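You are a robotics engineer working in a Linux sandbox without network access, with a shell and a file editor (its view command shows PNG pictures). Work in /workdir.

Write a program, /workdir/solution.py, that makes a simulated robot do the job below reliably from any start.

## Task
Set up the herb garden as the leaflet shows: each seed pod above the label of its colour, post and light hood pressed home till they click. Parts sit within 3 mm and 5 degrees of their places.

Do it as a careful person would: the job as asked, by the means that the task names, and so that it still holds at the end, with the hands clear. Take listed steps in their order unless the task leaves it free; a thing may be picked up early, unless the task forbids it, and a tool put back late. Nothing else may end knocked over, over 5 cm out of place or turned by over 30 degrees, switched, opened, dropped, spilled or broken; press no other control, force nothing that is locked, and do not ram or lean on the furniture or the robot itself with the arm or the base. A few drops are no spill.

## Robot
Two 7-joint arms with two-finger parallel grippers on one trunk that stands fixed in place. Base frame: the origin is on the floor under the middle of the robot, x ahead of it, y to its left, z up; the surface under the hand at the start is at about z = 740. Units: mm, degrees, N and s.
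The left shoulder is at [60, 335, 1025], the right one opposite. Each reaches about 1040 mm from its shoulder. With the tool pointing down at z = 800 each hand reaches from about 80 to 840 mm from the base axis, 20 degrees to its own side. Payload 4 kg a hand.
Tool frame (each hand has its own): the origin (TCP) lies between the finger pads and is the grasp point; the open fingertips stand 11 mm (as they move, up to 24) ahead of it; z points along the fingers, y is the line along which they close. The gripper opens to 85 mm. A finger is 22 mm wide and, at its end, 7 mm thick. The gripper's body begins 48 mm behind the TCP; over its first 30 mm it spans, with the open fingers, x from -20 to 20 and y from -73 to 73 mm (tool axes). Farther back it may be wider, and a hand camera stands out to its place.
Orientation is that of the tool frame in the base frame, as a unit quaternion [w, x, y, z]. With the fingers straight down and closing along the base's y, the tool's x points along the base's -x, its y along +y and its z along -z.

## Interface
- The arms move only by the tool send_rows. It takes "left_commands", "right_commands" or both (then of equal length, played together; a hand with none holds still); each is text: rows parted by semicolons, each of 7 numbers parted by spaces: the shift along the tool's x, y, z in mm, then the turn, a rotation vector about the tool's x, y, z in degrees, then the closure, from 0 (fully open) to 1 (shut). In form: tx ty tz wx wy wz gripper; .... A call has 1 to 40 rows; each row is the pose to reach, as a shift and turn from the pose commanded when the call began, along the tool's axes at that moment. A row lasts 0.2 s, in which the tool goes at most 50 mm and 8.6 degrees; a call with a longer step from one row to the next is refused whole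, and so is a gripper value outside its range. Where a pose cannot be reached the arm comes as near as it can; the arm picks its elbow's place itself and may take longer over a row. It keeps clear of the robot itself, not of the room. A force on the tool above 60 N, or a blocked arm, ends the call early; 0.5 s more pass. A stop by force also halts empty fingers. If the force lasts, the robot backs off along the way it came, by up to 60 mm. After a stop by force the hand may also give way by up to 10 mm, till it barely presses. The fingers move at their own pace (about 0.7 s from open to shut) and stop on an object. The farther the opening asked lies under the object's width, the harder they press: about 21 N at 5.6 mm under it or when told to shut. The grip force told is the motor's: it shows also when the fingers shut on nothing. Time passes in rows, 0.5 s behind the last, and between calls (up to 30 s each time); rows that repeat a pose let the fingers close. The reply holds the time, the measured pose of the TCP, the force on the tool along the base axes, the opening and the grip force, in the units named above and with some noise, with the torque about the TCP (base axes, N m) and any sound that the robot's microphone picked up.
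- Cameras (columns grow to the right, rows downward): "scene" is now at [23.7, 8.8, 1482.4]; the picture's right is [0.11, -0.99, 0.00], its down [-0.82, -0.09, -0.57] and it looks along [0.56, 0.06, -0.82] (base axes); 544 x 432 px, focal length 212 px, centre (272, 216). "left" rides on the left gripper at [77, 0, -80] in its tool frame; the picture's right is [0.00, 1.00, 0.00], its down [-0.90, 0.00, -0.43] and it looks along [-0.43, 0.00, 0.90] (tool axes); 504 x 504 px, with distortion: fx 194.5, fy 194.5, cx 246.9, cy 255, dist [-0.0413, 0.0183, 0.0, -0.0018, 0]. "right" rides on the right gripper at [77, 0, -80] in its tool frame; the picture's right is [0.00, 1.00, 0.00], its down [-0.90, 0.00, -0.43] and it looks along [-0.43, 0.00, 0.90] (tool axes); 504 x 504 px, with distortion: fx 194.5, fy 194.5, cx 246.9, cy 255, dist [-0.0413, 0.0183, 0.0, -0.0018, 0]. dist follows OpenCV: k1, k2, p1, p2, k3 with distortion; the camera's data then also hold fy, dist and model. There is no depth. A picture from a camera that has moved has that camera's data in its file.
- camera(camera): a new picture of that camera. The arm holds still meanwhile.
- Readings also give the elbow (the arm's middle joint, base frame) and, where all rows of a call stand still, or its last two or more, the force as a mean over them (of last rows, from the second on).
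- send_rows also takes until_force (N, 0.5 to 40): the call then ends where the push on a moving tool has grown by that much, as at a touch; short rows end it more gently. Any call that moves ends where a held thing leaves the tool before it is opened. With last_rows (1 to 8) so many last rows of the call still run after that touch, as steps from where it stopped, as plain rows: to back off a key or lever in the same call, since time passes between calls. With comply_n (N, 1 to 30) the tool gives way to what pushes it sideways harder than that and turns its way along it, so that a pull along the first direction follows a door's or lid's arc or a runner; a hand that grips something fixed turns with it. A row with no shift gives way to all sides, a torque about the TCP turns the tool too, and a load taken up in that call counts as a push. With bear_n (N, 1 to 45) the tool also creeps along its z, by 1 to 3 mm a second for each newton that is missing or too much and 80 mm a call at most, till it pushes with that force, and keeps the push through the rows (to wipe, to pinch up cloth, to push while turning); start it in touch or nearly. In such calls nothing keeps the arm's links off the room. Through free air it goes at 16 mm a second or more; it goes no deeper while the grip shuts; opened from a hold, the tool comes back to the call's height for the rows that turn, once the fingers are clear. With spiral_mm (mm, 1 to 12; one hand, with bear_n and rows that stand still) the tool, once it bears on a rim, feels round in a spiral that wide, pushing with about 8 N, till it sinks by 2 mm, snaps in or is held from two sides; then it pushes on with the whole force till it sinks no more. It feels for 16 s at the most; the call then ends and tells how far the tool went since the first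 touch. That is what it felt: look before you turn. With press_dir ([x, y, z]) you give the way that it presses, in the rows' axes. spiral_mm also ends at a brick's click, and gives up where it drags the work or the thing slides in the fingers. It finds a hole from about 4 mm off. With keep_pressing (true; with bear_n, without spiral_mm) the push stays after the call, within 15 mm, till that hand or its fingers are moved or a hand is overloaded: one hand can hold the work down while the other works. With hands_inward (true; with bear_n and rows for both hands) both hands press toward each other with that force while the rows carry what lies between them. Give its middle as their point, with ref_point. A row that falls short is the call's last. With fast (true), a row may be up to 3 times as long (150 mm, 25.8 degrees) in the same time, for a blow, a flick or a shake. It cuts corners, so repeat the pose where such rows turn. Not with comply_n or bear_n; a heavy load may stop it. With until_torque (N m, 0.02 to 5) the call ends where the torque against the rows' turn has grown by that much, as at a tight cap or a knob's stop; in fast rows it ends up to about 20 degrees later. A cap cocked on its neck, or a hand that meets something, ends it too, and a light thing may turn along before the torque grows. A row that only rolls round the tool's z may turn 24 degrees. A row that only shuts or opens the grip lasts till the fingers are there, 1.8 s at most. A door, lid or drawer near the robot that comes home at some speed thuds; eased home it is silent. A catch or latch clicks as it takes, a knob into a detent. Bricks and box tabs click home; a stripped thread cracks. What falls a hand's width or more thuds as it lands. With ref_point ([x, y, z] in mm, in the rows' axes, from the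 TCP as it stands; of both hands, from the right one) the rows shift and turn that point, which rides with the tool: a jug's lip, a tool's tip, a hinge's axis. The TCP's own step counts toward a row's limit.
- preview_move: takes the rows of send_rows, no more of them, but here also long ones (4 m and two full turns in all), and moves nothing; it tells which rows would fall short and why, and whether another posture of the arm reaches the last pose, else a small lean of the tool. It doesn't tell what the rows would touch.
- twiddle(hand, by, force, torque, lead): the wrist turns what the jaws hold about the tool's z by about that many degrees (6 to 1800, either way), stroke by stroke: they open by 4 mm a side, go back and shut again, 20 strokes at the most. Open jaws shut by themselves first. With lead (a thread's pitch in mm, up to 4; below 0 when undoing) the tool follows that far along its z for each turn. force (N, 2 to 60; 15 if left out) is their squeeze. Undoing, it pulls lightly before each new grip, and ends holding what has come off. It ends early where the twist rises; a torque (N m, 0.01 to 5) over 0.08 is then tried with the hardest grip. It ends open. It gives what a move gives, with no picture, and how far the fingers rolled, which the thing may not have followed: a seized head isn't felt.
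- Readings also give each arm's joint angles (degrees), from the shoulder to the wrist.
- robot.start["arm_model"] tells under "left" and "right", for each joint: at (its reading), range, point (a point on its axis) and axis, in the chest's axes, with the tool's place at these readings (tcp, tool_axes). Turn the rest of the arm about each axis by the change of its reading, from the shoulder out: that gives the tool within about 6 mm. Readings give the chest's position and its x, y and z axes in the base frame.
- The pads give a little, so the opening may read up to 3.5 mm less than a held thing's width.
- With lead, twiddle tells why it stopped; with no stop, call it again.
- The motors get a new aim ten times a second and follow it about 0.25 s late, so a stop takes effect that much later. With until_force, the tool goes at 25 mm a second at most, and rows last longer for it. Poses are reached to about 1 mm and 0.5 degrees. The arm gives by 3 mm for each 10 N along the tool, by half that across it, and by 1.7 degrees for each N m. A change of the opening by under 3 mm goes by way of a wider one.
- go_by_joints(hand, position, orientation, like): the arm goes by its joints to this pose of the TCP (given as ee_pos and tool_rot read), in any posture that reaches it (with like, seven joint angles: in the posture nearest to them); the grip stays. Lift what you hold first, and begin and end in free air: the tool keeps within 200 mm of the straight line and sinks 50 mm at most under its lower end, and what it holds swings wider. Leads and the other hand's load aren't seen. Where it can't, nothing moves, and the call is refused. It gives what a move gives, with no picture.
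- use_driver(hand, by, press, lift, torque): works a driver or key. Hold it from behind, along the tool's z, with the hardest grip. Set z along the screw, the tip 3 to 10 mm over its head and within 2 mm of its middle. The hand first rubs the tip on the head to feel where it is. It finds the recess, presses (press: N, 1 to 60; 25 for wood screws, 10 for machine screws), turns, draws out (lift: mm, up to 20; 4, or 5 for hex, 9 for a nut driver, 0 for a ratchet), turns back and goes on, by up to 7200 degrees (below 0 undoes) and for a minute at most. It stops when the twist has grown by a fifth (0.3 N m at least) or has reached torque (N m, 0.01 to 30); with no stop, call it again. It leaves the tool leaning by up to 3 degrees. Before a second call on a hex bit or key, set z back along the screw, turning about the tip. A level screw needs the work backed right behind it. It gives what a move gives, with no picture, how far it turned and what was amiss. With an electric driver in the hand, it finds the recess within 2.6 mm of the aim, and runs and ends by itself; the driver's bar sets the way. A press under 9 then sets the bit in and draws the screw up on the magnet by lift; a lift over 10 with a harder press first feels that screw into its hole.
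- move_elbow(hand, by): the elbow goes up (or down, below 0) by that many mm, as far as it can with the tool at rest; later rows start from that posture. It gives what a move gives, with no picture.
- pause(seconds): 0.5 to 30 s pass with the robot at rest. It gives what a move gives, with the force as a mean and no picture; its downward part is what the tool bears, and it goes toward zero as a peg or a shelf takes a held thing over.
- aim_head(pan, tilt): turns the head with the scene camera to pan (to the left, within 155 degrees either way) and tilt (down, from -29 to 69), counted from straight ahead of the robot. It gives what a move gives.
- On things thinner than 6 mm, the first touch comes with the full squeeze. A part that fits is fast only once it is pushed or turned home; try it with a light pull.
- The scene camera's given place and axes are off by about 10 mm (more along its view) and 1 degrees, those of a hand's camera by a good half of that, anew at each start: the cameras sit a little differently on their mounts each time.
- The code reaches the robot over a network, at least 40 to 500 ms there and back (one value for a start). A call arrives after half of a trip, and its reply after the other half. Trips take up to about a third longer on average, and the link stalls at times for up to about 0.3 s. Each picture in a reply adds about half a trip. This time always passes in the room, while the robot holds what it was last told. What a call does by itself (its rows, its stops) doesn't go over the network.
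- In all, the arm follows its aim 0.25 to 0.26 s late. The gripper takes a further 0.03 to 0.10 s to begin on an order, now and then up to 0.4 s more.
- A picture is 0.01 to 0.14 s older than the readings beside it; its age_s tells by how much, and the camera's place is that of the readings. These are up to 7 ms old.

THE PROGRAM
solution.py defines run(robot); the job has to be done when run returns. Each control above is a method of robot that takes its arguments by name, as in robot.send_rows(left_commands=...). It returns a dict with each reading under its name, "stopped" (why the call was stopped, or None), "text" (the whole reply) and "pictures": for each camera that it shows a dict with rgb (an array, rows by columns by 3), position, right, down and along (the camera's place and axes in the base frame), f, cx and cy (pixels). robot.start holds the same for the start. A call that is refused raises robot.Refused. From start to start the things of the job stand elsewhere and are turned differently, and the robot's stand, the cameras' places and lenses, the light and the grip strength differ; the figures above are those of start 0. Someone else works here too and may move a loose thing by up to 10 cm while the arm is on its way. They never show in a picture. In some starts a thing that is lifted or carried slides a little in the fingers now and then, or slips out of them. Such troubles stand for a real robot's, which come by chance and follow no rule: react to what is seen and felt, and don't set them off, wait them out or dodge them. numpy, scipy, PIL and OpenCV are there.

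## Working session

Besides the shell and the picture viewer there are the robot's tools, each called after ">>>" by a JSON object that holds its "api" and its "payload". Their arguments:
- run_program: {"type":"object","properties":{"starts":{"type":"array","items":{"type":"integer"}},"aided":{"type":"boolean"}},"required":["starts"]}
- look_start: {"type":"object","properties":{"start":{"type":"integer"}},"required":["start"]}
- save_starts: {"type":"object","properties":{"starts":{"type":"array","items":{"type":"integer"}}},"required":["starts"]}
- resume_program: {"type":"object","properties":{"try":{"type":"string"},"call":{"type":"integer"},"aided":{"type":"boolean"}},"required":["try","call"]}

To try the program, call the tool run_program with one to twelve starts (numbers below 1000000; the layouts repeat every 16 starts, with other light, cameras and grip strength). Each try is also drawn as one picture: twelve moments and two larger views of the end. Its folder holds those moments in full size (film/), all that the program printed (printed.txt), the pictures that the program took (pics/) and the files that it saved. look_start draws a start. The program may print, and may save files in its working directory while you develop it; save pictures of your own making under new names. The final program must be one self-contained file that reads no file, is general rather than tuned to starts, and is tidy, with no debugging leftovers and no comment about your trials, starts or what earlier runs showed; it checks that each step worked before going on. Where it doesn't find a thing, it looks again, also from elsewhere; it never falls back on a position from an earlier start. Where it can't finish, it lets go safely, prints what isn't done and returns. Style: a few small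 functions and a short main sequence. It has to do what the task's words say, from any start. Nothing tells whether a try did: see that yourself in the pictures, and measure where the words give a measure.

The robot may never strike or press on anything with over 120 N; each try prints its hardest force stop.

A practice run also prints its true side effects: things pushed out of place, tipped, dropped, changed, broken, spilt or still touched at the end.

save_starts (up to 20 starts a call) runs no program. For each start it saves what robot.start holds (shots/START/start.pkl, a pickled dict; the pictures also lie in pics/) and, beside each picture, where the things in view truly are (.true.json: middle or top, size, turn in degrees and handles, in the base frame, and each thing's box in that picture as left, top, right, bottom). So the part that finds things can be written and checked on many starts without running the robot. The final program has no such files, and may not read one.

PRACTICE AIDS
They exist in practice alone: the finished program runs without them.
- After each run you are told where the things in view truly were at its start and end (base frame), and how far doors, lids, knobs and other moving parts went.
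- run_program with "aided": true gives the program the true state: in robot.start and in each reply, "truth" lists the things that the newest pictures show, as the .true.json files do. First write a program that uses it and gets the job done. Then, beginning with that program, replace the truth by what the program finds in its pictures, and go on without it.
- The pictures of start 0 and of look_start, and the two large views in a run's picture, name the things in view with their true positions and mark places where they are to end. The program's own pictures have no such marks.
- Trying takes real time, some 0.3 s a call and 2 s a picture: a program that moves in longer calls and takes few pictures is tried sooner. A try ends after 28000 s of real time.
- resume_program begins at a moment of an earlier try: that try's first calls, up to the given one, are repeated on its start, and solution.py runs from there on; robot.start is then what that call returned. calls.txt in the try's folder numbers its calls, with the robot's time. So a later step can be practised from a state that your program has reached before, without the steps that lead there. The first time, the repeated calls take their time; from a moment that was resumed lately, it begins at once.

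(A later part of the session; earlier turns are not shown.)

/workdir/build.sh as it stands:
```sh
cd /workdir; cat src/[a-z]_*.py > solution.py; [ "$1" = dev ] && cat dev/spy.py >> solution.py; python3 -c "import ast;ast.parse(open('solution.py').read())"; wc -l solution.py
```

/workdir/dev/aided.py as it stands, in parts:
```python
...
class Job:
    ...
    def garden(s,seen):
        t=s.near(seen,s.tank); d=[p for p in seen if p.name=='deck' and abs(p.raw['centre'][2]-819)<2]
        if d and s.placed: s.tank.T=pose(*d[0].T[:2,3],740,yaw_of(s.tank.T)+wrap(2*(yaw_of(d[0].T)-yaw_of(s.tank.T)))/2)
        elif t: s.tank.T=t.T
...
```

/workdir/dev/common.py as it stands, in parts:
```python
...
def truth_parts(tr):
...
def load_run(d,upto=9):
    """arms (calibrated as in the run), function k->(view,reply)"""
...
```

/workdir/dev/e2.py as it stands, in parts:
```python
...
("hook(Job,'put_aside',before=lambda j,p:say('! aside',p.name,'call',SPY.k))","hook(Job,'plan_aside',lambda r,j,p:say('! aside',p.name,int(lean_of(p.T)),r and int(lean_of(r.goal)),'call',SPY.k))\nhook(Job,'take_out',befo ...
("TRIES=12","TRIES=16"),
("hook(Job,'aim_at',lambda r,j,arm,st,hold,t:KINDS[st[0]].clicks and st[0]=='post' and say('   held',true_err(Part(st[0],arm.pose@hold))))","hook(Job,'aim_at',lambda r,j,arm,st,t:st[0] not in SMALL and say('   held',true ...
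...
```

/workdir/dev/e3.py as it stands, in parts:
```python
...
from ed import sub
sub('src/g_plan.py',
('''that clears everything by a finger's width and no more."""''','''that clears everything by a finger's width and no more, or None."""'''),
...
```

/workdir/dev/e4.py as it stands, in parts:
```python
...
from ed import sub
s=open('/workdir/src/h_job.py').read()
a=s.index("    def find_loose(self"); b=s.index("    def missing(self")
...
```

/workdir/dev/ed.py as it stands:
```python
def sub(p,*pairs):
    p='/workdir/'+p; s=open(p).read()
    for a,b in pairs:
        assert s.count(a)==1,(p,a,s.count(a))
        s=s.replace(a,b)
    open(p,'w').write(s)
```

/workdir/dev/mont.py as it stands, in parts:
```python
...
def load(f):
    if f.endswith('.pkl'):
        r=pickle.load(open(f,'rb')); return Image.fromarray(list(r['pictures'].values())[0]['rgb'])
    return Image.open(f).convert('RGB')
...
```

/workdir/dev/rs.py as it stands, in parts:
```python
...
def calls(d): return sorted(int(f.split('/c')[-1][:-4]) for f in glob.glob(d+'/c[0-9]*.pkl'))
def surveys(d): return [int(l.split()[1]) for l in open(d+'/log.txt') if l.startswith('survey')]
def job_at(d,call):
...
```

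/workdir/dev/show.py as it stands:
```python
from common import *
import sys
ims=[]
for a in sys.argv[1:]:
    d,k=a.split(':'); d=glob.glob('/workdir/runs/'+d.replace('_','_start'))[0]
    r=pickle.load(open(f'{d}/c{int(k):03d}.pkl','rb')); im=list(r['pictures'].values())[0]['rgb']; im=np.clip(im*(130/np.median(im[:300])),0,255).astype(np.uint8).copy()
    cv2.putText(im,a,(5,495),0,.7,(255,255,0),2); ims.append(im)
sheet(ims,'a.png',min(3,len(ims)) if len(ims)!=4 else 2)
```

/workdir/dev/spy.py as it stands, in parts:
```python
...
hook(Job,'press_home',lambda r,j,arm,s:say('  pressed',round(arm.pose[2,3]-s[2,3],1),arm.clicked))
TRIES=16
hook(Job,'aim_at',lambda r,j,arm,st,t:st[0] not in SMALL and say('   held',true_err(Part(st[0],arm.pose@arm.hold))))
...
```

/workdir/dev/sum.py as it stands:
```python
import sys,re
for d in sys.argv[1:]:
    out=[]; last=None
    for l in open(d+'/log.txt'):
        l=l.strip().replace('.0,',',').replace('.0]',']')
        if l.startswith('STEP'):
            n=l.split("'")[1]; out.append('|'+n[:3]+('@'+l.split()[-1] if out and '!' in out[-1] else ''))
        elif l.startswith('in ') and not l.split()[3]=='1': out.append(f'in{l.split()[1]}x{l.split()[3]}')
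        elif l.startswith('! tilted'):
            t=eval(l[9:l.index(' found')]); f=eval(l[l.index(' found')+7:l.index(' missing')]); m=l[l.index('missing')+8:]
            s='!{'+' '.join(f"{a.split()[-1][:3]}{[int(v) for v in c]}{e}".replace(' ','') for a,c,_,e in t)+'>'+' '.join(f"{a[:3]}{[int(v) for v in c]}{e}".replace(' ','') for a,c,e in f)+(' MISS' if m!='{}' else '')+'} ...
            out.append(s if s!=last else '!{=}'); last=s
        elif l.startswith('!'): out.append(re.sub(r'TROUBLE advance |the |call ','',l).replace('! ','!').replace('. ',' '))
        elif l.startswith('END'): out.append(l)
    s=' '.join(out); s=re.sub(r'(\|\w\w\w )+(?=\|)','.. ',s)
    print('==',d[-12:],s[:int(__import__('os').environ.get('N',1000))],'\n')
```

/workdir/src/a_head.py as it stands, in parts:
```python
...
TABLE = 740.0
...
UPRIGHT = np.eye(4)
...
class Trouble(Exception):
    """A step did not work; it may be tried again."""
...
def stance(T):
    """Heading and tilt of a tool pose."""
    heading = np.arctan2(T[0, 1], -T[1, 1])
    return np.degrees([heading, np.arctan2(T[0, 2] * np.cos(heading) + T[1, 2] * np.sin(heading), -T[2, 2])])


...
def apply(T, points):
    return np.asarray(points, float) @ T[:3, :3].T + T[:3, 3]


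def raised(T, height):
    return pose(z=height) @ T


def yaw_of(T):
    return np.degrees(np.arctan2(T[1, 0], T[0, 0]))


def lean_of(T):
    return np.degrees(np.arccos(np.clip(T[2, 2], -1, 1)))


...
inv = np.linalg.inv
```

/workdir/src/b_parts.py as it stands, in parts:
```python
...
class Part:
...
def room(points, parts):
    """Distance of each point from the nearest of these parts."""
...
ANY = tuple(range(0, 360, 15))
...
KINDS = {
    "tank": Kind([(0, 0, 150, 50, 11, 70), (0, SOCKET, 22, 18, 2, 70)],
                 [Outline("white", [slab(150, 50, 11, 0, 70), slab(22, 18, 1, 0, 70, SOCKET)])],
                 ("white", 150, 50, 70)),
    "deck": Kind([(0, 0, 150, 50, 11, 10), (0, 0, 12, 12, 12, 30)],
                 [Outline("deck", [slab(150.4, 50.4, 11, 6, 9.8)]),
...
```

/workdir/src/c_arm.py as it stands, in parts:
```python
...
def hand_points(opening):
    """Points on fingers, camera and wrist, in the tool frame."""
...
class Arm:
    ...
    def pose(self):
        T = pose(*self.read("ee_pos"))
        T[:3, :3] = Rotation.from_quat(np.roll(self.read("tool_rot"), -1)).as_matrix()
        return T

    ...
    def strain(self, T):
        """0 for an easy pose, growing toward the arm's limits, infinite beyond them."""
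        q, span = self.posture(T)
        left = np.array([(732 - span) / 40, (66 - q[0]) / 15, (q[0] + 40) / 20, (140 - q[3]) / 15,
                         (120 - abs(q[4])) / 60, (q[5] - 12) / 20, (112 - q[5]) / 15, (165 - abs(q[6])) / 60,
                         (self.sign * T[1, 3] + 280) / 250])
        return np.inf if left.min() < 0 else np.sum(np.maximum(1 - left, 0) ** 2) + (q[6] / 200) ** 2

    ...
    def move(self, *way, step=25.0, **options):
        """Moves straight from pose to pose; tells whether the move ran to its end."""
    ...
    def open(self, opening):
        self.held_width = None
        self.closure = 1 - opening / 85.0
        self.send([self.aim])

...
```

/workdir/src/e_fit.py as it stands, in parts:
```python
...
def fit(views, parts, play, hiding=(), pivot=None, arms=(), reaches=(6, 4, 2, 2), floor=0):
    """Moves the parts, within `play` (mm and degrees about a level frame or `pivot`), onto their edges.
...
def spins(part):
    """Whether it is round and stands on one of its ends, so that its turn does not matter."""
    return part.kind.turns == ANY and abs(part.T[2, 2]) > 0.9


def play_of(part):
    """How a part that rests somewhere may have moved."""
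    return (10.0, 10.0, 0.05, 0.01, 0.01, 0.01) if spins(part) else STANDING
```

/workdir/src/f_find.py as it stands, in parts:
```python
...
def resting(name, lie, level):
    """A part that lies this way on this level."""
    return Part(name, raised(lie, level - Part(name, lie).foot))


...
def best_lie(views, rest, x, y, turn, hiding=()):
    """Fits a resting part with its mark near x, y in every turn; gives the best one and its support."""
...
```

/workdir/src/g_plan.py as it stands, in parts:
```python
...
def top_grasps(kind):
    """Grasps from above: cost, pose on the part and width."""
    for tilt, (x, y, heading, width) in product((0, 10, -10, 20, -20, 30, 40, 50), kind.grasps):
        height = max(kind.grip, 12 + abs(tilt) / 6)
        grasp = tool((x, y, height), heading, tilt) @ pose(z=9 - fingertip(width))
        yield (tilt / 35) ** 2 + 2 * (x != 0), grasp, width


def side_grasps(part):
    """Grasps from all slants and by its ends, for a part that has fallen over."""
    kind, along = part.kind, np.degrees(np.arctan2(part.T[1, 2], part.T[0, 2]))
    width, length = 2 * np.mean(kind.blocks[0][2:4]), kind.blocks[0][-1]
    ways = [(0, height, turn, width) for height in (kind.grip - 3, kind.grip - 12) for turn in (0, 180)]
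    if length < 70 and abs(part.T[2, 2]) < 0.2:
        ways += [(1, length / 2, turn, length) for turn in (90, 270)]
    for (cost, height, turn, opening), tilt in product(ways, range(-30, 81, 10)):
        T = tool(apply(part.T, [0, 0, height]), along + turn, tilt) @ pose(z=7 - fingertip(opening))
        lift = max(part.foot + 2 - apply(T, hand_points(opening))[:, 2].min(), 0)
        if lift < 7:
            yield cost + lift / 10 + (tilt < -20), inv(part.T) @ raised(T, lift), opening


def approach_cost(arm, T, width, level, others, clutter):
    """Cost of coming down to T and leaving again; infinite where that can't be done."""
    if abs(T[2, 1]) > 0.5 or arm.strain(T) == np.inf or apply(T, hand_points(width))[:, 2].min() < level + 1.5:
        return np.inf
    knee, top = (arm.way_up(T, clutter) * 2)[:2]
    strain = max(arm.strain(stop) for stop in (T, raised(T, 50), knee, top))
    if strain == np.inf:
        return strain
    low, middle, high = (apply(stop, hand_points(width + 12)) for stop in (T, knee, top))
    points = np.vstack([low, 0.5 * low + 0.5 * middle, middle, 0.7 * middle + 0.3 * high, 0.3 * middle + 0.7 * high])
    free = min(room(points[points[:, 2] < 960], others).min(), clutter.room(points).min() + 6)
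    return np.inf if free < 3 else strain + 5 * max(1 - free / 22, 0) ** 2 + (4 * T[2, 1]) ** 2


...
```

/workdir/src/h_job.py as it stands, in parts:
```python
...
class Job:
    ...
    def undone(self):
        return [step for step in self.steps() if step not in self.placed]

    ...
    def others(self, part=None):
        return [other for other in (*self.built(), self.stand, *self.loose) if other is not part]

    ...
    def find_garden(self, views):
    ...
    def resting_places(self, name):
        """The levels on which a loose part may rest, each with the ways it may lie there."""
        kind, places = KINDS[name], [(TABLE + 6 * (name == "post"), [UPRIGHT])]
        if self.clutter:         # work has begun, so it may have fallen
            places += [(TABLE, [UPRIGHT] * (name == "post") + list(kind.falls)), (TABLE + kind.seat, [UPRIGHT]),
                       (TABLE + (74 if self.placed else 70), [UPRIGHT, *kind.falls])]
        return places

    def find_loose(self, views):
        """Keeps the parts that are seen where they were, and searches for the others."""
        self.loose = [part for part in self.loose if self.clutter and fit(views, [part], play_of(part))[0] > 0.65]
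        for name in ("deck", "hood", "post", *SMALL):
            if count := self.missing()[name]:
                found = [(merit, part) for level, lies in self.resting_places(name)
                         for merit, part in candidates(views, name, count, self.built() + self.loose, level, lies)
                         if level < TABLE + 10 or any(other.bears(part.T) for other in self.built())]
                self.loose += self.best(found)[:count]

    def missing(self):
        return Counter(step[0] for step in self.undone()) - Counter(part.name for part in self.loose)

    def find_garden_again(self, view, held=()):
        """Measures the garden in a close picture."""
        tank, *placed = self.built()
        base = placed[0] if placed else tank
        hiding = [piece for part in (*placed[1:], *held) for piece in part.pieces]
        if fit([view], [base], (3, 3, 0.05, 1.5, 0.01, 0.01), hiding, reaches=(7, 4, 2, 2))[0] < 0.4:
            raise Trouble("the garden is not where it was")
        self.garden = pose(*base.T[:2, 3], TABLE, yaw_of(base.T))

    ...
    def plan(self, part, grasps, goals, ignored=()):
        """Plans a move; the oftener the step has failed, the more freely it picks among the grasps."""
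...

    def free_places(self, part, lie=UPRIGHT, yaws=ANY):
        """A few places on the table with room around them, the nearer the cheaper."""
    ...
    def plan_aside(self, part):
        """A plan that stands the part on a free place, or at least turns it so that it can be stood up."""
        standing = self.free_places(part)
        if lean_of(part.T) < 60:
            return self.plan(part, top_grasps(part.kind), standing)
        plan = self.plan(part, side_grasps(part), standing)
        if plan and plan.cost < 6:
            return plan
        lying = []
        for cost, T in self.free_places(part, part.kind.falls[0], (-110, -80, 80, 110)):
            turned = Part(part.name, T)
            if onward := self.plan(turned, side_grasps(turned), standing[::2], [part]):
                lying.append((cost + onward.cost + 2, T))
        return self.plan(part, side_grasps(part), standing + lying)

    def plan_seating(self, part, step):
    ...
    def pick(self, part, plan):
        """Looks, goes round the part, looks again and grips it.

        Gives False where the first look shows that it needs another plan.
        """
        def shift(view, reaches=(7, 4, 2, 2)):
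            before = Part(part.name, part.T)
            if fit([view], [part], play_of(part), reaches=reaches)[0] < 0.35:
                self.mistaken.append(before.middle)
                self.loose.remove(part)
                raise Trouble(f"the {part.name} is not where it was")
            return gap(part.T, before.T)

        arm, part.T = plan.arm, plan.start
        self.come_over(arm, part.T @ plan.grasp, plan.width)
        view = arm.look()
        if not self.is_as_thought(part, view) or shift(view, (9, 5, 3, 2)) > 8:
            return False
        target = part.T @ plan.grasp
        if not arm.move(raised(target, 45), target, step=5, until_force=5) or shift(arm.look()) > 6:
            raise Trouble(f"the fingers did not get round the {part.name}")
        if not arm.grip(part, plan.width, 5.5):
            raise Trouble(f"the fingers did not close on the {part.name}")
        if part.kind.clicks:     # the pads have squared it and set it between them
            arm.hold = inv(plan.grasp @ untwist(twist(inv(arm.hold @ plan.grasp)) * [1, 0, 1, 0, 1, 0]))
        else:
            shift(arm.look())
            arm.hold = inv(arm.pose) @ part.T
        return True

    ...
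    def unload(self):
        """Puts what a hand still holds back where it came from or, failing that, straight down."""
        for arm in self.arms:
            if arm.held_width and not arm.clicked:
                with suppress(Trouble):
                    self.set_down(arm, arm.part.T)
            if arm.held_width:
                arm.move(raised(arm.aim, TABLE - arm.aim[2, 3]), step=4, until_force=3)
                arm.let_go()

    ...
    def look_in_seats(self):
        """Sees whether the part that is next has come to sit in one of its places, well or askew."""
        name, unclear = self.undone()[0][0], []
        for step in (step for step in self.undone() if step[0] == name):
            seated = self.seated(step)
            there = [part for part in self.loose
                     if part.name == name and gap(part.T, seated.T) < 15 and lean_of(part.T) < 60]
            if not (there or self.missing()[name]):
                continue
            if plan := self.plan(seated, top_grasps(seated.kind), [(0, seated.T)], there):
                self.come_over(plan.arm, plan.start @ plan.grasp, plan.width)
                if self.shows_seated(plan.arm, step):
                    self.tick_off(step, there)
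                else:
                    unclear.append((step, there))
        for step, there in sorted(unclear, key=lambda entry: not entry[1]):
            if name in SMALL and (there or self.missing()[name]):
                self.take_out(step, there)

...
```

```bash
cd /workdir; sed -n 180,235p runs/020_start106/log.txt | cut -c1-330; cd dev; python3 rs.py 020_106 304 dome; ls ../runs/020_start106/c3[01]*; python3 show.py 020_106:310 020_106:312
```

```text
    274 shows_seated yellow [0.84] d [ 0.  -0.1  0.5] -0.0 err [0.1 0.4 0.5 0.  0.1]
STEP ('dome', -112.0, 0) call 274
  plan 0.54 right [ 454. -227.] [88. 10.] [63. 10.] w 42
    279 is_as_thought dome [0.91] d [-1.3  0.6  0. ] -0.0 err [ 0.4  0.8  0.5 -0.   0. ]
    279 shift dome [0.89] d [0. 0. 0.] -0.0 err [ 0.5  0.8  0.5 -0.   0. ]
    281 shift dome [0.91] d [0.1 0.1 0. ] -0.0 err [ 0.6  0.9  0.5 -0.   0. ]
    283 shift dome [0.9] d [ 0.4 -0.1  0. ] -0.0 err [-0.   0.9 -0.5 -0.   0. ]
! TROUBLE advance DROP at [550. 110. 906.] call 284
    304 find_garden deck [0.64] d [ 0.4 -1.   0.1] 0.0 err [1.1 0.1 0.1 0.6 0. ]
    304 find_loose hood [0.91] d [ 0.2 -0.1  0. ] 0.0 err [ 1.3  0.9  0.  -0.   0. ]
    304 find_loose post [0.67] d [ 0.3 -0.5  0. ] -1.7 err [ 1.6  0.   0.  -0.1  0. ]
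    304 find_loose dome [0.79] d [ 0.1 -0.5 -0. ] 0.0 err [ 1.6 -0.3  0.5  0.   0. ]
    304 find_loose dome [0.82] d [ 0.  -0.6 -0. ] -0.0 err [ 2.1 -0.1  0.5 -0.   0. ]
    304 find_loose dome [0.13] d [ 2.2 -1.   0. ] -0.0 err [-108.9   21.9    0.5   -0.     0. ]
    304 find_loose dome [0.73] d [-0.5  0.   0. ] -0.0 err [ 1.4  0.8  0.5 -0.   0. ]
! tilted [] found [('dome', [476.0, 24.0, 837.0], 115)] missing {}
survey 304 ('green', 'blue', 'red', 'yellow') [477.1  29.1] -132 [('hood', 595, 432, 752, 0), ('post', 688, -215, 831, 0), ('dome', 566, -249, 758, 0), ('dome', 570, -365, 758, 0), ('dome', 719, -304, 759, 0), ('dome', 476, 24, 837, 115)] [[1.7, 0.9, 13.8, 0.2, -0.4, 0.2], [2.3, -0.0, 4.6, 0.0, -0.3, -0.1]]
STEP ('dome', -112.0, 0) call 304
  plan 0.43 right [ 566. -249.] [48. 10.] [48. 10.] w 42
    308 is_as_thought dome [0.89] d [-0.7  1.   0. ] 0.0 err [ 0.9  0.7  0.5 -0.   0. ]
    308 shift dome [0.87] d [0. 0. 0.] 0.0 err [ 0.9  0.7  0.5 -0.   0. ]
    310 shift dome [0.92] d [-0.1 -0.3  0. ] 0.0 err [ 0.8  0.4  0.5 -0.   0. ]
    312 shift dome [0.93] d [ 0.2 -0.1  0. ] 0.0 err [ 1.   0.4 -0.5 -0.   0. ]
    314 held_part dome [0.8] d [0.6 0.5 1.6] 0.0 err [ 1.1  0.9  1.6 -0.   0.6]
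    314 find_garden_again deck [0.87] d [-0.8 -0.   0. ] -0.1 err [0.3 0.1 0.  0.4 0. ]
    316 held_part dome [0.73] d [0.5 0.5 1.5] 0.0 err [ 1.4  1.4  1.2 -0.   0.3]
    316 find_garden_again deck [0.85] d [ 0.3  0.  -0. ] 0.1 err [ 0.7  0.1 -0.   0.5  0. ]
    319 held_part dome [0.79] d [0.4 0.8 1.3] -0.0 err [ 1.1  0.6  1.7 -0.  -0.6]
    319 find_garden_again deck [0.87] d [-0.4  0.4 -0. ] -0.2 err [ 0.3  0.5 -0.   0.3  0. ]
    322 held_part dome [0.75] d [0.6 0.4 1.3] 0.0 err [ 1.6  0.6  1.3 -0.  -0.7]
    322 find_garden_again deck [0.85] d [ 0.5 -0.5 -0. ] 0.2 err [ 0.8 -0.1 -0.   0.6  0. ]
    325 held_part dome [0.77] d [0.6 0.6 1.7] 0.0 err [ 0.9  0.8  1.4 -0.  -0.8]
    325 find_garden_again deck [0.83] d [-0.2  0.1  0. ] -0.1 err [0.6 0.1 0.  0.4 0. ]
    328 held_part dome [0.73] d [0.6 0.5 1.4] 0.0 err [ 1.8  1.1  1.4 -0.  -0.7]
    328 find_garden_again deck [0.81] d [-0.3  0.2 -0. ] -0.1 err [ 0.3  0.3 -0.   0.3  0. ]
    331 held_part dome [0.75] d [0.4 0.3 1.3] 0.0 err [ 0.9  0.7  1.4 -0.  -0.5]
    331 find_garden_again deck [0.83] d [ 0.2 -0.2  0. ] 0.1 err [0.5 0.1 0.  0.4 0. ]
    334 held_part dome [0.78] d [0.5 0.3 1.3] 0.0 err [ 1.3  1.1  1.3 -0.  -0.6]
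    334 find_garden_again deck [0.82] d [ 0.2 -0.2 -0. ] 0.1 err [ 0.7 -0.  -0.   0.6  0. ]
    337 held_part dome [0.74] d [0.4 0.4 1.4] -0.0 err [ 1.5  0.8  1.  -0.  -0.6]
    337 find_garden_again deck [0.86] d [-0.2  0.1 -0. ] -0.1 err [ 0.5  0.1 -0.   0.4  0. ]
    340 held_part dome [0.76] d [0.5 0.7 1.5] 0.0 err [ 1.2  0.8  1.6 -0.  -0.7]
    340 find_garden_again deck [0.81] d [-0.1  0.2 -0. ] -0.0 err [ 0.4  0.3 -0.   0.4  0. ]
    343 held_part dome [0.74] d [0.4 0.6 1.2] 0.0 err [ 1.   0.8  1.6 -0.  -1.1]
    343 find_garden_again deck [0.81] d [-0.  -0.1 -0. ] 0.1 err [ 0.4  0.1 -0.   0.5  0. ]
    346 held_part dome [0.74] d [0.4 0.2 1.4] 0.0 err [ 1.8  1.   1.3 -0.   0.1]
    346 find_garden_again deck [0.8] d [ 0.4 -0.4  0. ] 0.1 err [ 0.8 -0.3  0.   0.6  0. ]
    349 held_part dome [0.75] d [0.4 0.4 1.3] 0.0 err [ 1.3  0.4  1.1 -0.   0. ]
    349 find_garden_again deck [0.82] d [-0. -0.  0.] 0.0 err [ 0.8 -0.3  0.   0.6  0. ]
! TROUBLE advance the dome does not go in call 351
    376 find_garden deck [0.61] d [0.2 0.6 0.1] -0.2 err [1.  0.4 0.1 0.4 0. ]
    376 find_loose hood [0.91] d [-0.1  0.2  0. ] 0.0 err [ 1.2  1.1  0.1 -0.   0. ]
    376 find_loose post [0.78] d [-0.1 -0.2  0. ] 0.2 
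    376 find_loose dome [0.74] d [-2.1 -3.2 -0. ] -0.0 err [ 1.9  0.2  0.5 -0.   0. ]
    376 find_loose dome [0.83] d [-0.4  0.3 -0. ] 0.0 err [ 1.7  0.2  0.5 -0.   0. ]
    376 find_loose dome [0.62] d [0.2 0.6 0. ] -0.0 err [ 1.6  1.4  0.5 -0.   0. ]
   dome 0.24 [813.5 -34.8 762.9] 116
   dome 0.19 [476.3  23.5 836.9] 115
   dome 0.18 [475.1  22.8 836. ] 0
   dome 0.18 [528.6 -16.  835.4] 89
   dome 0.16 [531.1 -17.4 832.5] 179
3 [('dome', [718.0, -305.0, 758.0], 60.0, 0), ('dome', [564.0, -249.0, 758.0], -72.0, 0), ('dome', [551.0, 110.0, 836.0], 99.0, 0), ('dome', [568.0, -365.0, 758.0], 14.0, 0)]
../runs/020_start106/c300.pkl
../runs/020_start106/c302.pkl
../runs/020_start106/c304.pkl
../runs/020_start106/c308.pkl
../runs/020_start106/c310.pkl
../runs/020_start106/c312.pkl
../runs/020_start106/c314.pkl
../runs/020_start106/c316.pkl
../runs/020_start106/c319.pkl
```

```bash
cd /workdir; awk '$1>=347 && $1<=357 || $1>=419 && $1<=430' runs/020_start106/spy.txt | cut -c1-220; cd dev; python3 show.py 020_106:349 020_106:421
```

```text
347 send insert 691.0 right [550.3, 109.9, 888.1] w 41.6 F [0.0, 0.3, 0.3] [44, 49, 5, 61, -5, 62, 9] stopped in row 6 (right hand): the force on the tool changed by as muc 
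348 send insert 692.0 right [550.4, 109.8, 891.1] w 41.6 F [-0.2, 0.9, 0.3] [44, 49, 5, 61, -5, 62, 9]  
350 send insert 694.0 right [550.6, 109.5, 888.2] w 41.6 F [0.0, 0.3, 0.8] [43, 49, 5, 61, -5, 61, 9] stopped in row 6 (right hand): the force on the tool changed by as muc 
351 send insert 695.0 right [550.5, 109.4, 891.2] w 41.6 F [-0.9, 0.3, 0.6] [44, 48, 5, 61, -5, 62, 9]  
352 send carry 701.3 right [560.4, -251.5, 825.4] w 41.6 F [-0.1, -0.2, -0.2] [3, 37, -3, 100, -8, 36, 49]  
353 send set_down 704.1 right [561.2, -252.2, 788.6] w 41.6 F [-0.5, 0.2, 0.0] [3, 41, -3, 101, -8, 31, 50]  
354 send set_down 707.1 right [560.6, -253.1, 776.9] w 41.6 F [-0.1, 0.1, 0.7] [2, 42, -4, 102, -8, 29, 50] stopped in row 12 (right hand): the force on the tool changed by as mu 
355 send open 708.1 right [560.6, -253.1, 776.9] w 53.2 F [0.4, 0.6, 0.7] [2, 42, -4, 102, -8, 29, 50]  
356 send let_go 709.5 right [561.5, -250.5, 831.7] w 53.2 F [0.0, -0.1, -0.5] [3, 37, -3, 99, -8, 37, 48]  
357 send rise 711.9 right [563.4, -250.0, 1010.9] w 53.2 F [-0.4, -0.3, -0.4] [3, 24, -3, 83, -6, 66, 44]  
419 send insert 803.5 right [550.2, 109.8, 888.2] w 41.8 F [0.3, 0.4, 0.9] [44, 48, 6, 63, -7, 60, 10] stopped in row 6 (right hand): the force on the tool changed by as muc 
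420 send insert 804.5 right [550.2, 109.7, 891.1] w 41.8 F [0.3, -0.4, 0.2] [44, 48, 6, 62, -7, 60, 10]  
422 send insert 806.5 right [551.4, 109.8, 888.3] w 41.8 F [0.3, 0.6, 0.4] [44, 48, 6, 62, -7, 60, 10] stopped in row 6 (right hand): the force on the tool changed by as muc 
423 send insert 807.6 right [551.2, 110.6, 891.7] w 41.8 F [0.0, 0.5, 0.0] [44, 48, 6, 62, -7, 61, 9]  
424 send carry 813.9 right [564.9, -246.7, 841.0] w 41.4 F [1.2, 7.5, 30.2] [2, 36, -3, 100, -11, 37, 52]  
425 send set_down 814.9 right [564.2, -247.3, 841.9] w 41.4 F [-0.8, -1.2, 3.5] [2, 36, -3, 100, -11, 37, 52] stopped in row 2 (right hand): the force on the tool changed by as muc 
426 send open 815.9 right [565.3, -247.2, 840.4] w 53.9 F [-0.4, 1.0, -0.1] [2, 36, -3, 99, -11, 37, 52]  
427 send let_go 817.4 right [564.7, -247.3, 895.8] w 53.9 F [0.4, 0.6, 0.1] [2, 31, -3, 96, -10, 46, 50]  
428 send rise 819.1 right [567.2, -248.4, 1009.6] w 53.9 F [0.4, -0.1, 0.6] [2, 24, -2, 84, -8, 64, 46]  
429 send open 820.4 right [567.2, -248.3, 1009.5] w 85.2 F [-0.6, 0.3, -0.5] [2, 24, -2, 84, -8, 64, 46]  
430 go_b by_joints 823.1 right [519.9, -40.2, 1010.1] w 85.2 F [-0.1, -0.5, 1.1] [31, 27, 0, 79, -2, 64, 10]  
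```

View /workdir/dev/a.png

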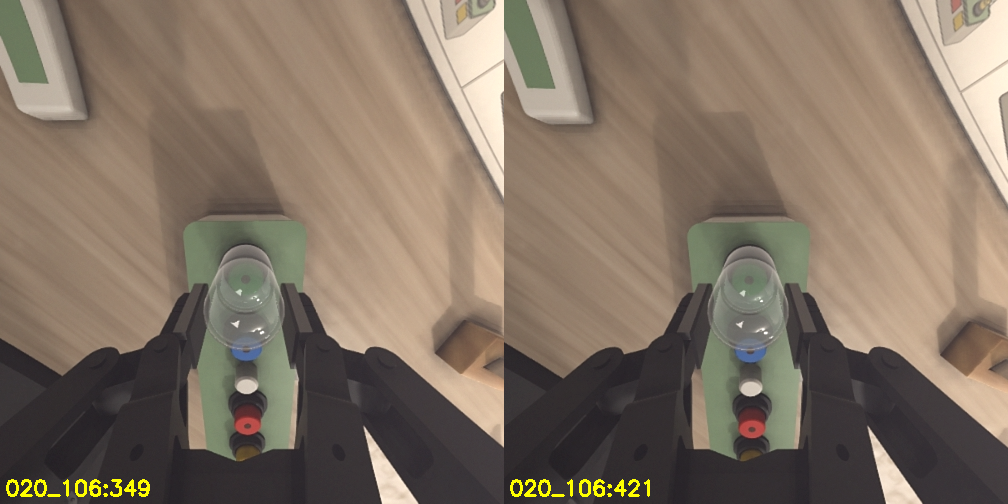

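```bash
cd /workdir
N=1500 python3 dev/sum.py runs/020_start104; grep -h "shows_seated" runs/020_*/log.txt | awk '{print $3,$4}' | tr -d '[]' | sort | awk '{a[$1]=a[$1]" "$2} END{for(k in a)print k,a[k]}'; grep ^survey runs/020_start104/log.txt | tail -1 | cut -c1-500; python3 - <<'E'
import pickle
s=pickle.load(open('/workdir/shots/1/start.pkl','rb'))
print([j['range'] for j in s['arm_model']['left']['joints']] if 'joints' in s['arm_model']['left'] else s['arm_model']['left'])
E
```

```text
== 020_start104 |dec !it slipped out of fingers 33 !{>dec[538,30,815]0} |dec@53 !aside deck 0 0 53 |dec@65 .. |pot !DROP at [662 193 806.] 112 !{>} |pot@133 .. |pot in5.6x4 .. |blu !DROP at [698 109 835.] 214 !{=} |blu@235 |red !it slipped out of fingers 259 !{=} |red@280 |yel !DROP at [412 112 898.] 304 !{=} |yel@325 !aside yellow 0 None 325 !yellow can't be gripped where it is 325 !{=} |yel@345 !aside yellow 0 None 345 !yellow can't be gripped where it is 345 !{=} |yel@365 !aside yellow 0 None 365 !yellow can't be gripped where it is 365 !{=} |yel@385 !aside yellow 0 None 385 !yellow can't be gripped where it is 385 !{=} |yel@405 !aside yellow 0 None 405 !yellow can't be gripped where it is 405 !{=} |yel@425 !aside yellow 0 None 425 !yellow can't be gripped where it is 425 !{=} |yel@445 !aside yellow 0 None 445 !yellow can't be gripped where it is 445 !{=} END 466 1035.1 cpu 132 

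red  0.72 0.79 0.84 0.84 0.84 0.84
yellow  0.83 0.83 0.83 0.84 0.84
pot  0.86 0.88 0.88 0.9 0.9 0.9 0.9 0.91 0.91 0.91 0.92 0.92 0.92 0.92 0.92 0.92 0.92 0.92 0.92 0.92 0.92 0.92 0.92 0.92 0.92 0.93 0.93 0.93 0.93 0.94
deck  0.92 0.92 0.93 0.94 0.94 0.95 0.95 0.96
hood  0.68 0.75
dome  0.13 0.22 0.24 0.28 0.3 0.33 0.34 0.34 0.35 0.35 0.38 0.38 0.6 0.79 0.8 0.81 0.82 0.84 0.84 0.87 0.87 0.87 0.89 0.89 0.89 0.91
post  0.79 0.87
green  0.83 0.84 0.84 0.85 0.85 0.85
blue  0.78 0.83 0.84 0.85 0.85 0.85
survey 465 ('green', 'blue', 'red', 'yellow') [517.3  36. ] 172 [('hood', 694, 506, 752, 0), ('post', 685, -263, 831, 0), ('dome', 592, -181, 758, 0), ('dome', 509, -138, 758, 0), ('dome', 811, -274, 758, 0), ('dome', 550, -364, 758, 0), ('yellow', 410, 116, 764, 0)] [[7.2, 10.3, -2.0, -0.4, -0.5, 0.1], [2.6, -2.5, 8.3, -0.2, -0.4, 0.0]]
{'at': [19.5, 20.24, 37.48, 82.03, -12.27, 81.73, -161.99], 'range': [[-175.0, 175.0], [-126.0, 126.0], [-175.0, 175.0], [2.0, 145.0], [-175.0, 175.0], [-117.0, 117.0], [-175.0, 175.0]], 'point': [[60.0, 330.0, -128.4], [61.8, 335.1, 0.0], [132.5, 316.8, 197.4], [202.9, 286.5, 393.4], [400.8, 344.3, 362.6], [500.6, 376.5, 347.5], [501.0, 376.4, 180.1]], 'axis': [[0.0, 0.0, -1.0], [0.3339, 0.9426, 0.0], [0.3261, -0.1155, 0.9383], [-0.2732, 0.9386, 0.2105], [0.9415, 0.3058, -0.1417], [-0.3089, 0.9511, 0.0001], [0.002, 0.0008, -1.0]], 'slides': [False, False, False, False, False, False, False], 'tcp': [501.3, 376.6, 38.0], 'tool_axes': [[-1.0, 0.0002, -0.002], [0.0002, 1.0, 0.0008], [0.002, 0.0008, -1.0]]}
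```

```bash
cd /workdir/dev; cat > t38.py <<'E'
from rs import *
d='/workdir/runs/020_start104'; j,V,tr=job_at(d,465); j.find_garden(V); j.find_loose(V)
p=[p for p in j.loose if p.name=='yellow'][0]; print(apply(inv(j.garden),p.middle))
O=j.others(p)
for cost,g,w in top_grasps(p.kind):
    for arm in j.arms:
        out=[]
        for turn in ANY:
            T=p.T@pose(yaw=turn)@g; low=apply(T,hand_points(w+12)); r=room(low,O).min(); r2=room(np.vstack([apply(raised(T,h),hand_points(w+12)) for h in (0,15,30,60)]),O).min()
            s=arm.strain(T); c=approach_cost(arm,T,w,TABLE,O,j.clutter)
            if r>0 and s<np.inf: out.append(f'{stance(T)[0]:.0f}:{r:.0f}/{r2:.0f}/{s:.1f}/{c:.1f}')
        print(arm.side,stance(g)[1].round(),' '.join(out))
E
python3 t38.py
```

```text
[117.3 -63.9  23.5]
right 0.0 
left 0.0 
right 10.0 
left 10.0 
right -10.0 
left -10.0 
right 20.0 
left 20.0 
right -20.0 
left -20.0 
right 30.0 
left 30.0 
right 40.0 
left 40.0 
right 50.0 
left 50.0 
```

```bash
cd /workdir; grep -h " shift " runs/0{19,20}_*/log.txt | tr -d '[]' | awk '$4<0.7{print $3,$4}' | sort | awk '{a[$1]=a[$1]" "$2} END{for(k in a)print k,a[k]}'; grep -h " shift " runs/0{19,20}_*/log.txt | wc -l;  grep " shift " runs/0{19,20}_*/log.txt | tr -d '[]' | awk '$5<0.55' | cut -c1-170
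cd dev; cat > t39.py <<'E'
from rs import *
for run,ks in (('020_start106',(274,752,758)),('020_start92',None),('020_start93',None)):
    d='/workdir/runs/'+run; arms,get=load_run(d)
    ks=[k for k in calls(d) if get(k)[1]['where'][-1]=='shows_seated'][5:13:2]
    for k in ks:
        v,r=get(k); D=[p for p in truth_parts(r['truth']) if p.name=='deck']
        if not D: continue
        G=D[0].T; out=[]
        for xy,lev in (((0,0),814),((0,68),810),((0,-68),810)):
            x,y,_=apply(G,[*xy,0])
            out.append([round(best_lie([v],resting('dome',lie,lev),x,y,0)[0],2) for lie in [UPRIGHT,*KINDS['dome'].falls]])
        print(run,k,np.array(out).max(1).tolist())
E
python3 t39.py
```

```text
red  0. 0. 0.55 0.63 0.65 0.69 0.69
yellow  0.59 0.6 0.64 0.66 0.67
pot  0. 0.46 0.48 0.5 0.5 0.51 0.52 0.52 0.56 0.57 0.58 0.6 0.62 0.63 0.63 0.64 0.64 0.64 0.64 0.64 0.65 0.65 0.65 0.66 0.66 0.67 0.67 0.67 0.67 0.67 0.68 0.68 0.68 0.68 0.69 0.69 0.69
deck  0.04 0.12
hood  0.46 0.51 0.52 0.55 0.57 0.58 0.59 0.6 0.65 0.67 0.67 0.67 0.68 0.68 0.69 0.69 0.69 0.69 0.69 0.69
dome  0.05 0.39 0.46 0.54 0.64 0.67 0.68
post  0.6 0.64 0.67 0.68 0.69 0.69
green  0. 0.57 0.63 0.63 0.64
blue  0.61 0.61 0.62 0.65 0.67 0.67 0.68
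957
runs/019_start80/log.txt:    141 shift red 0. d 0. 0. 0. 0.0 err 85.2  0.9  0.5  0.   0. 
runs/019_start80/log.txt:    282 shift hood 0.52 d -0.4 -1.1  0.  -0.1 err -1.6 -0.9  0.  -0.2  0. 
runs/019_start81/log.txt:    103 shift deck 0.04 d  3.7 -1.7  0.  -0.7 err  41.3 -57.    0.   -1.4   0. 
runs/019_start82/log.txt:    289 shift hood 0.51 d -0.1 -0.2  0.  -0.0 err 0.8 0.3 0.1 0.1 0. 
runs/019_start84/log.txt:    65 shift pot 0. d 0. 0. 0. 0.0 err 39.4 68.7  0.5 -0.   0. 
runs/019_start86/log.txt:    171 shift dome 0.05 d -2.8 -5.1  0.  0.0 err -27.8  81.2   0.5  -0.    0. 
runs/019_start86/log.txt:    199 shift dome 0.54 d -0.3 -0.2  0.  -0.0 err  0.2 -1.3 -0.5  0.   0. 
runs/019_start89/log.txt:    184 shift red 0. d 0. 0. 0. -0.0 err -75.3  58.6   0.5   0.    0. 
runs/020_start107/log.txt:    128 shift pot 0.5 d -0.  -0.3  0.  0.0 err  1.8 -0.2  1.   0.  -0. 
runs/020_start107/log.txt:    143 shift pot 0.48 d  1.5 -1.4 -0.  0.1 err  1.1 -0.4  1.   0.   1. 
runs/020_start107/log.txt:    417 shift dome 0.39 d -0.3  0.6  0.  0.0 err -374.4  301.3  -77.5    0.     0. 
runs/020_start107/log.txt:    419 shift dome 0.46 d  1.3  0.6 -0.  0.0 err -373.2  301.9  -77.5    0.     0. 
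runs/020_start92/log.txt:    47 shift pot 0.52 d -1.2  0.3 -0.  -0.0 err  0.1  0.9 -0.5 -0.   0. 
runs/020_start92/log.txt:    138 shift green 0. d 0. 0. 0. 0.0 err -85.4  12.3   0.5  -0.    0. 
runs/020_start93/log.txt:    27 shift deck 0.12 d -3.6 -3.2  0.  0.8 err 26.8 -3.1  0.  -0.5  0. 
runs/020_start93/log.txt:    180 shift pot 0.5 d -0.3 -0.7 -0.  0.1 err -0.9 -0.6  1.  -0.   1. 
runs/020_start93/log.txt:    209 shift pot 0.51 d  2.6  0.3 -0.  0.7 err -0.4  3.1  1.  -0.  -0. 
runs/020_start93/log.txt:    211 shift pot 0.46 d -1.3 -1.2 -0.  -0.1 err -0.6  2.9  1.  -0.   1. 
runs/020_start93/log.txt:    511 shift hood 0.46 d  0.7 -0.2  0.  0.2 err -0.8 -0.4  0.   0.   0. 
runs/020_start95/log.txt:    137 shift pot 0.52 d 0.  0.1 0.  0.1 err  1.3  0.3  1.  -0.  -0. 
020_start106 196 [0.42, 0.33, 0.36]
020_start106 228 [0.44, 0.46, 0.29]
020_start106 738 [0.38, 0.37, 0.25]
020_start106 744 [0.46, 0.4, 0.3]
020_start92 174 [0.34, 0.37, 0.37]
020_start92 264 [0.5, 0.41, 0.5]
020_start92 296 [0.32, 0.38, 0.24]
020_start92 329 [0.33, 0.48, 0.29]
020_start93 255 [0.38, 0.49, 0.42]
020_start93 287 [0.44, 0.4, 0.39]
020_start93 348 [0.42, 0.25, 0.35]
020_start93 410 [0.42, 0.24, 0.47]
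```

```bash
cd /workdir/dev; cat > e5.py <<'E'
from ed import sub
sub('src/g_plan.py',
('''    kind, along = part.kind, np.degrees(np.arctan2(part.T[1, 2], part.T[0, 2]))
''','''    kind, along = part.kind, yaw_of(part.T if spins(part) else part.T @ pose(pitch=-90))
'''),
('''def approach_cost(''','''def off_centre(grasps):
    """These grasps, and the same a little to either side, for a part that rests against something."""
    return [(cost + abs(x) / 3, T @ pose(x), width) for cost, T, width in grasps for x in (0, -6, 6)]


def approach_cost('''))
sub('src/h_job.py',
('''                found = [(merit, part) for level, lies in self.resting_places(name)
''','''                found = [(merit * (1 if level < TABLE + 10 else 0.65), part) for level, lies in self.resting_places(name)
'''),
('''        standing = self.free_places(part)
        if lean_of(part.T) < 60:
            return self.plan(part, top_grasps(part.kind), standing)
''','''        standing = self.free_places(part)
        if spins(part):          # some of the grasps are to be square to the garden
            part.T = pose(*part.T[:3, 3], yaw_of(self.garden) - yaw_of(part.T)) @ pose(*-part.T[:3, 3]) @ part.T
        if lean_of(part.T) < 60:
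            return self.plan(part, off_centre(top_grasps(part.kind)), standing)
'''),
('''        return self.plan(part, side_grasps(part), standing + lying)
''','''        return self.plan(part, off_centre(side_grasps(part)), standing + lying)
'''),
('''        def shift(view, reaches=(7, 4, 2, 2)):
            before = Part(part.name, part.T)
            if fit([view], [part], play_of(part), reaches=reaches)[0] < 0.35:
''','''        def shift(view, reaches=(7, 4, 2, 2), least=0.35):
            before = Part(part.name, part.T)
            if fit([view], [part], play_of(part), reaches=reaches)[0] < least:
'''),
('''shift(view, (9, 5, 3, 2)) > 8:''','''shift(view, (9, 5, 3, 2), 0.55 if part.name == "dome" else 0.35) > 8:'''),
('''            raise Trouble(f"the fingers did not close on the {part.name}")
''','''            self.mistaken.append(part.middle)
            raise Trouble(f"the fingers did not close on the {part.name}")
'''),
('''                with suppress(Trouble):
                    self.set_down''','''                with suppress(Trouble):
                    arm.move(raised(arm.aim, 45))
                    self.set_down'''),
('''            if not (there or self.missing()[name]):
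                continue
''','''            if not (there or self.missing()[name] or self.surveys > 1 and step == self.undone()[0]):
                continue
'''))
E
python3 e5.py; sed -i 's/(3, 3, 0.05/(3, 3, 0.05/' ../src/h_job.py; cat > t37.py <<'E'
from rs import *
for run,call,names in [(('020_94',196,'pot'),('020_95',221,'pot')),(('020_100',295,'dome'),('020_104',465,'yellow'))][int(sys.argv[1])]:
    d=glob.glob('/workdir/runs/'+run.replace('_','_start'))[0]
    S=[s for s in surveys(d) if s<=call]; j,V,tr=job_at(d,S[-1]); j.find_garden(V); j.find_loose(V)
    for p in j.loose:
        if lean_of(p.T)>100 or p.name=='yellow'==names:
            t=time.time(); q=j.plan_aside(p); print(run,p.name,p.middle,round(lean_of(p.T)),q and (round(q.cost,1),q.arm.side,stance(q.start@q.grasp),stance(q.goal@q.grasp),q.goal[:3,3],round(lean_of(q.goal))),round(time.time()-t),flush=True)
E
python3 t37.py 0 & python3 t37.py 1; wait
```

```text
020_94 pot [509.  386.2 758.5] 180 (np.float64(7.4), 'left', array([45.3, 70. ]), array([-100.,  -27.]), array([440. , 320. , 757.6]), 83) 18
020_100 dome [633.  -97.1 758.5] 180 (np.float64(5.1), 'right', array([-67.6,  60. ]), array([-70., -30.]), array([600. , -40. , 761.4]), 90) 25
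020_95 pot [539.    0.3 758.5] 180 (np.float64(6.3), 'left', array([-114.4,   50. ]), array([-100.,  -47.]), array([440. , 240. , 757.6]), 83) 22
020_100 dome [590.4  87.1 758.5] 180 (np.float64(4.2), 'left', array([-112.6,   60. ]), array([-100.,  -30.]), array([580. , 120. , 761.4]), 90) 26
020_104 yellow [410.3 116.2 763.5] 0 (np.float64(5.5), 'left', array([ 81.8, -20. ]), array([ 45., -20.]), array([480., 240., 740.]), 0) 2
```

```bash
cd /workdir/dev; python3 - <<'E'
from ed import sub
sub('src/h_job.py',('''pose(*part.T[:3, 3], yaw_of(self.garden) - yaw_of(part.T)) @ pose(*-part.T[:3, 3]) @ part.T''','''pose(*part.T[:3, 3], yaw_of(self.garden), lean_of(part.T))'''))
sub('dev/spy.py',('TRIES=16','TRIES=12'))
E
cd ..; sh build.sh dev; cat dev/drop.py >> solution.py; echo "PLAN=lambda n:(1,{'deck':.6,'post':.8,'hood':1}.get(n,.08))" >> solution.py
```

```text
1308 solution.py
```

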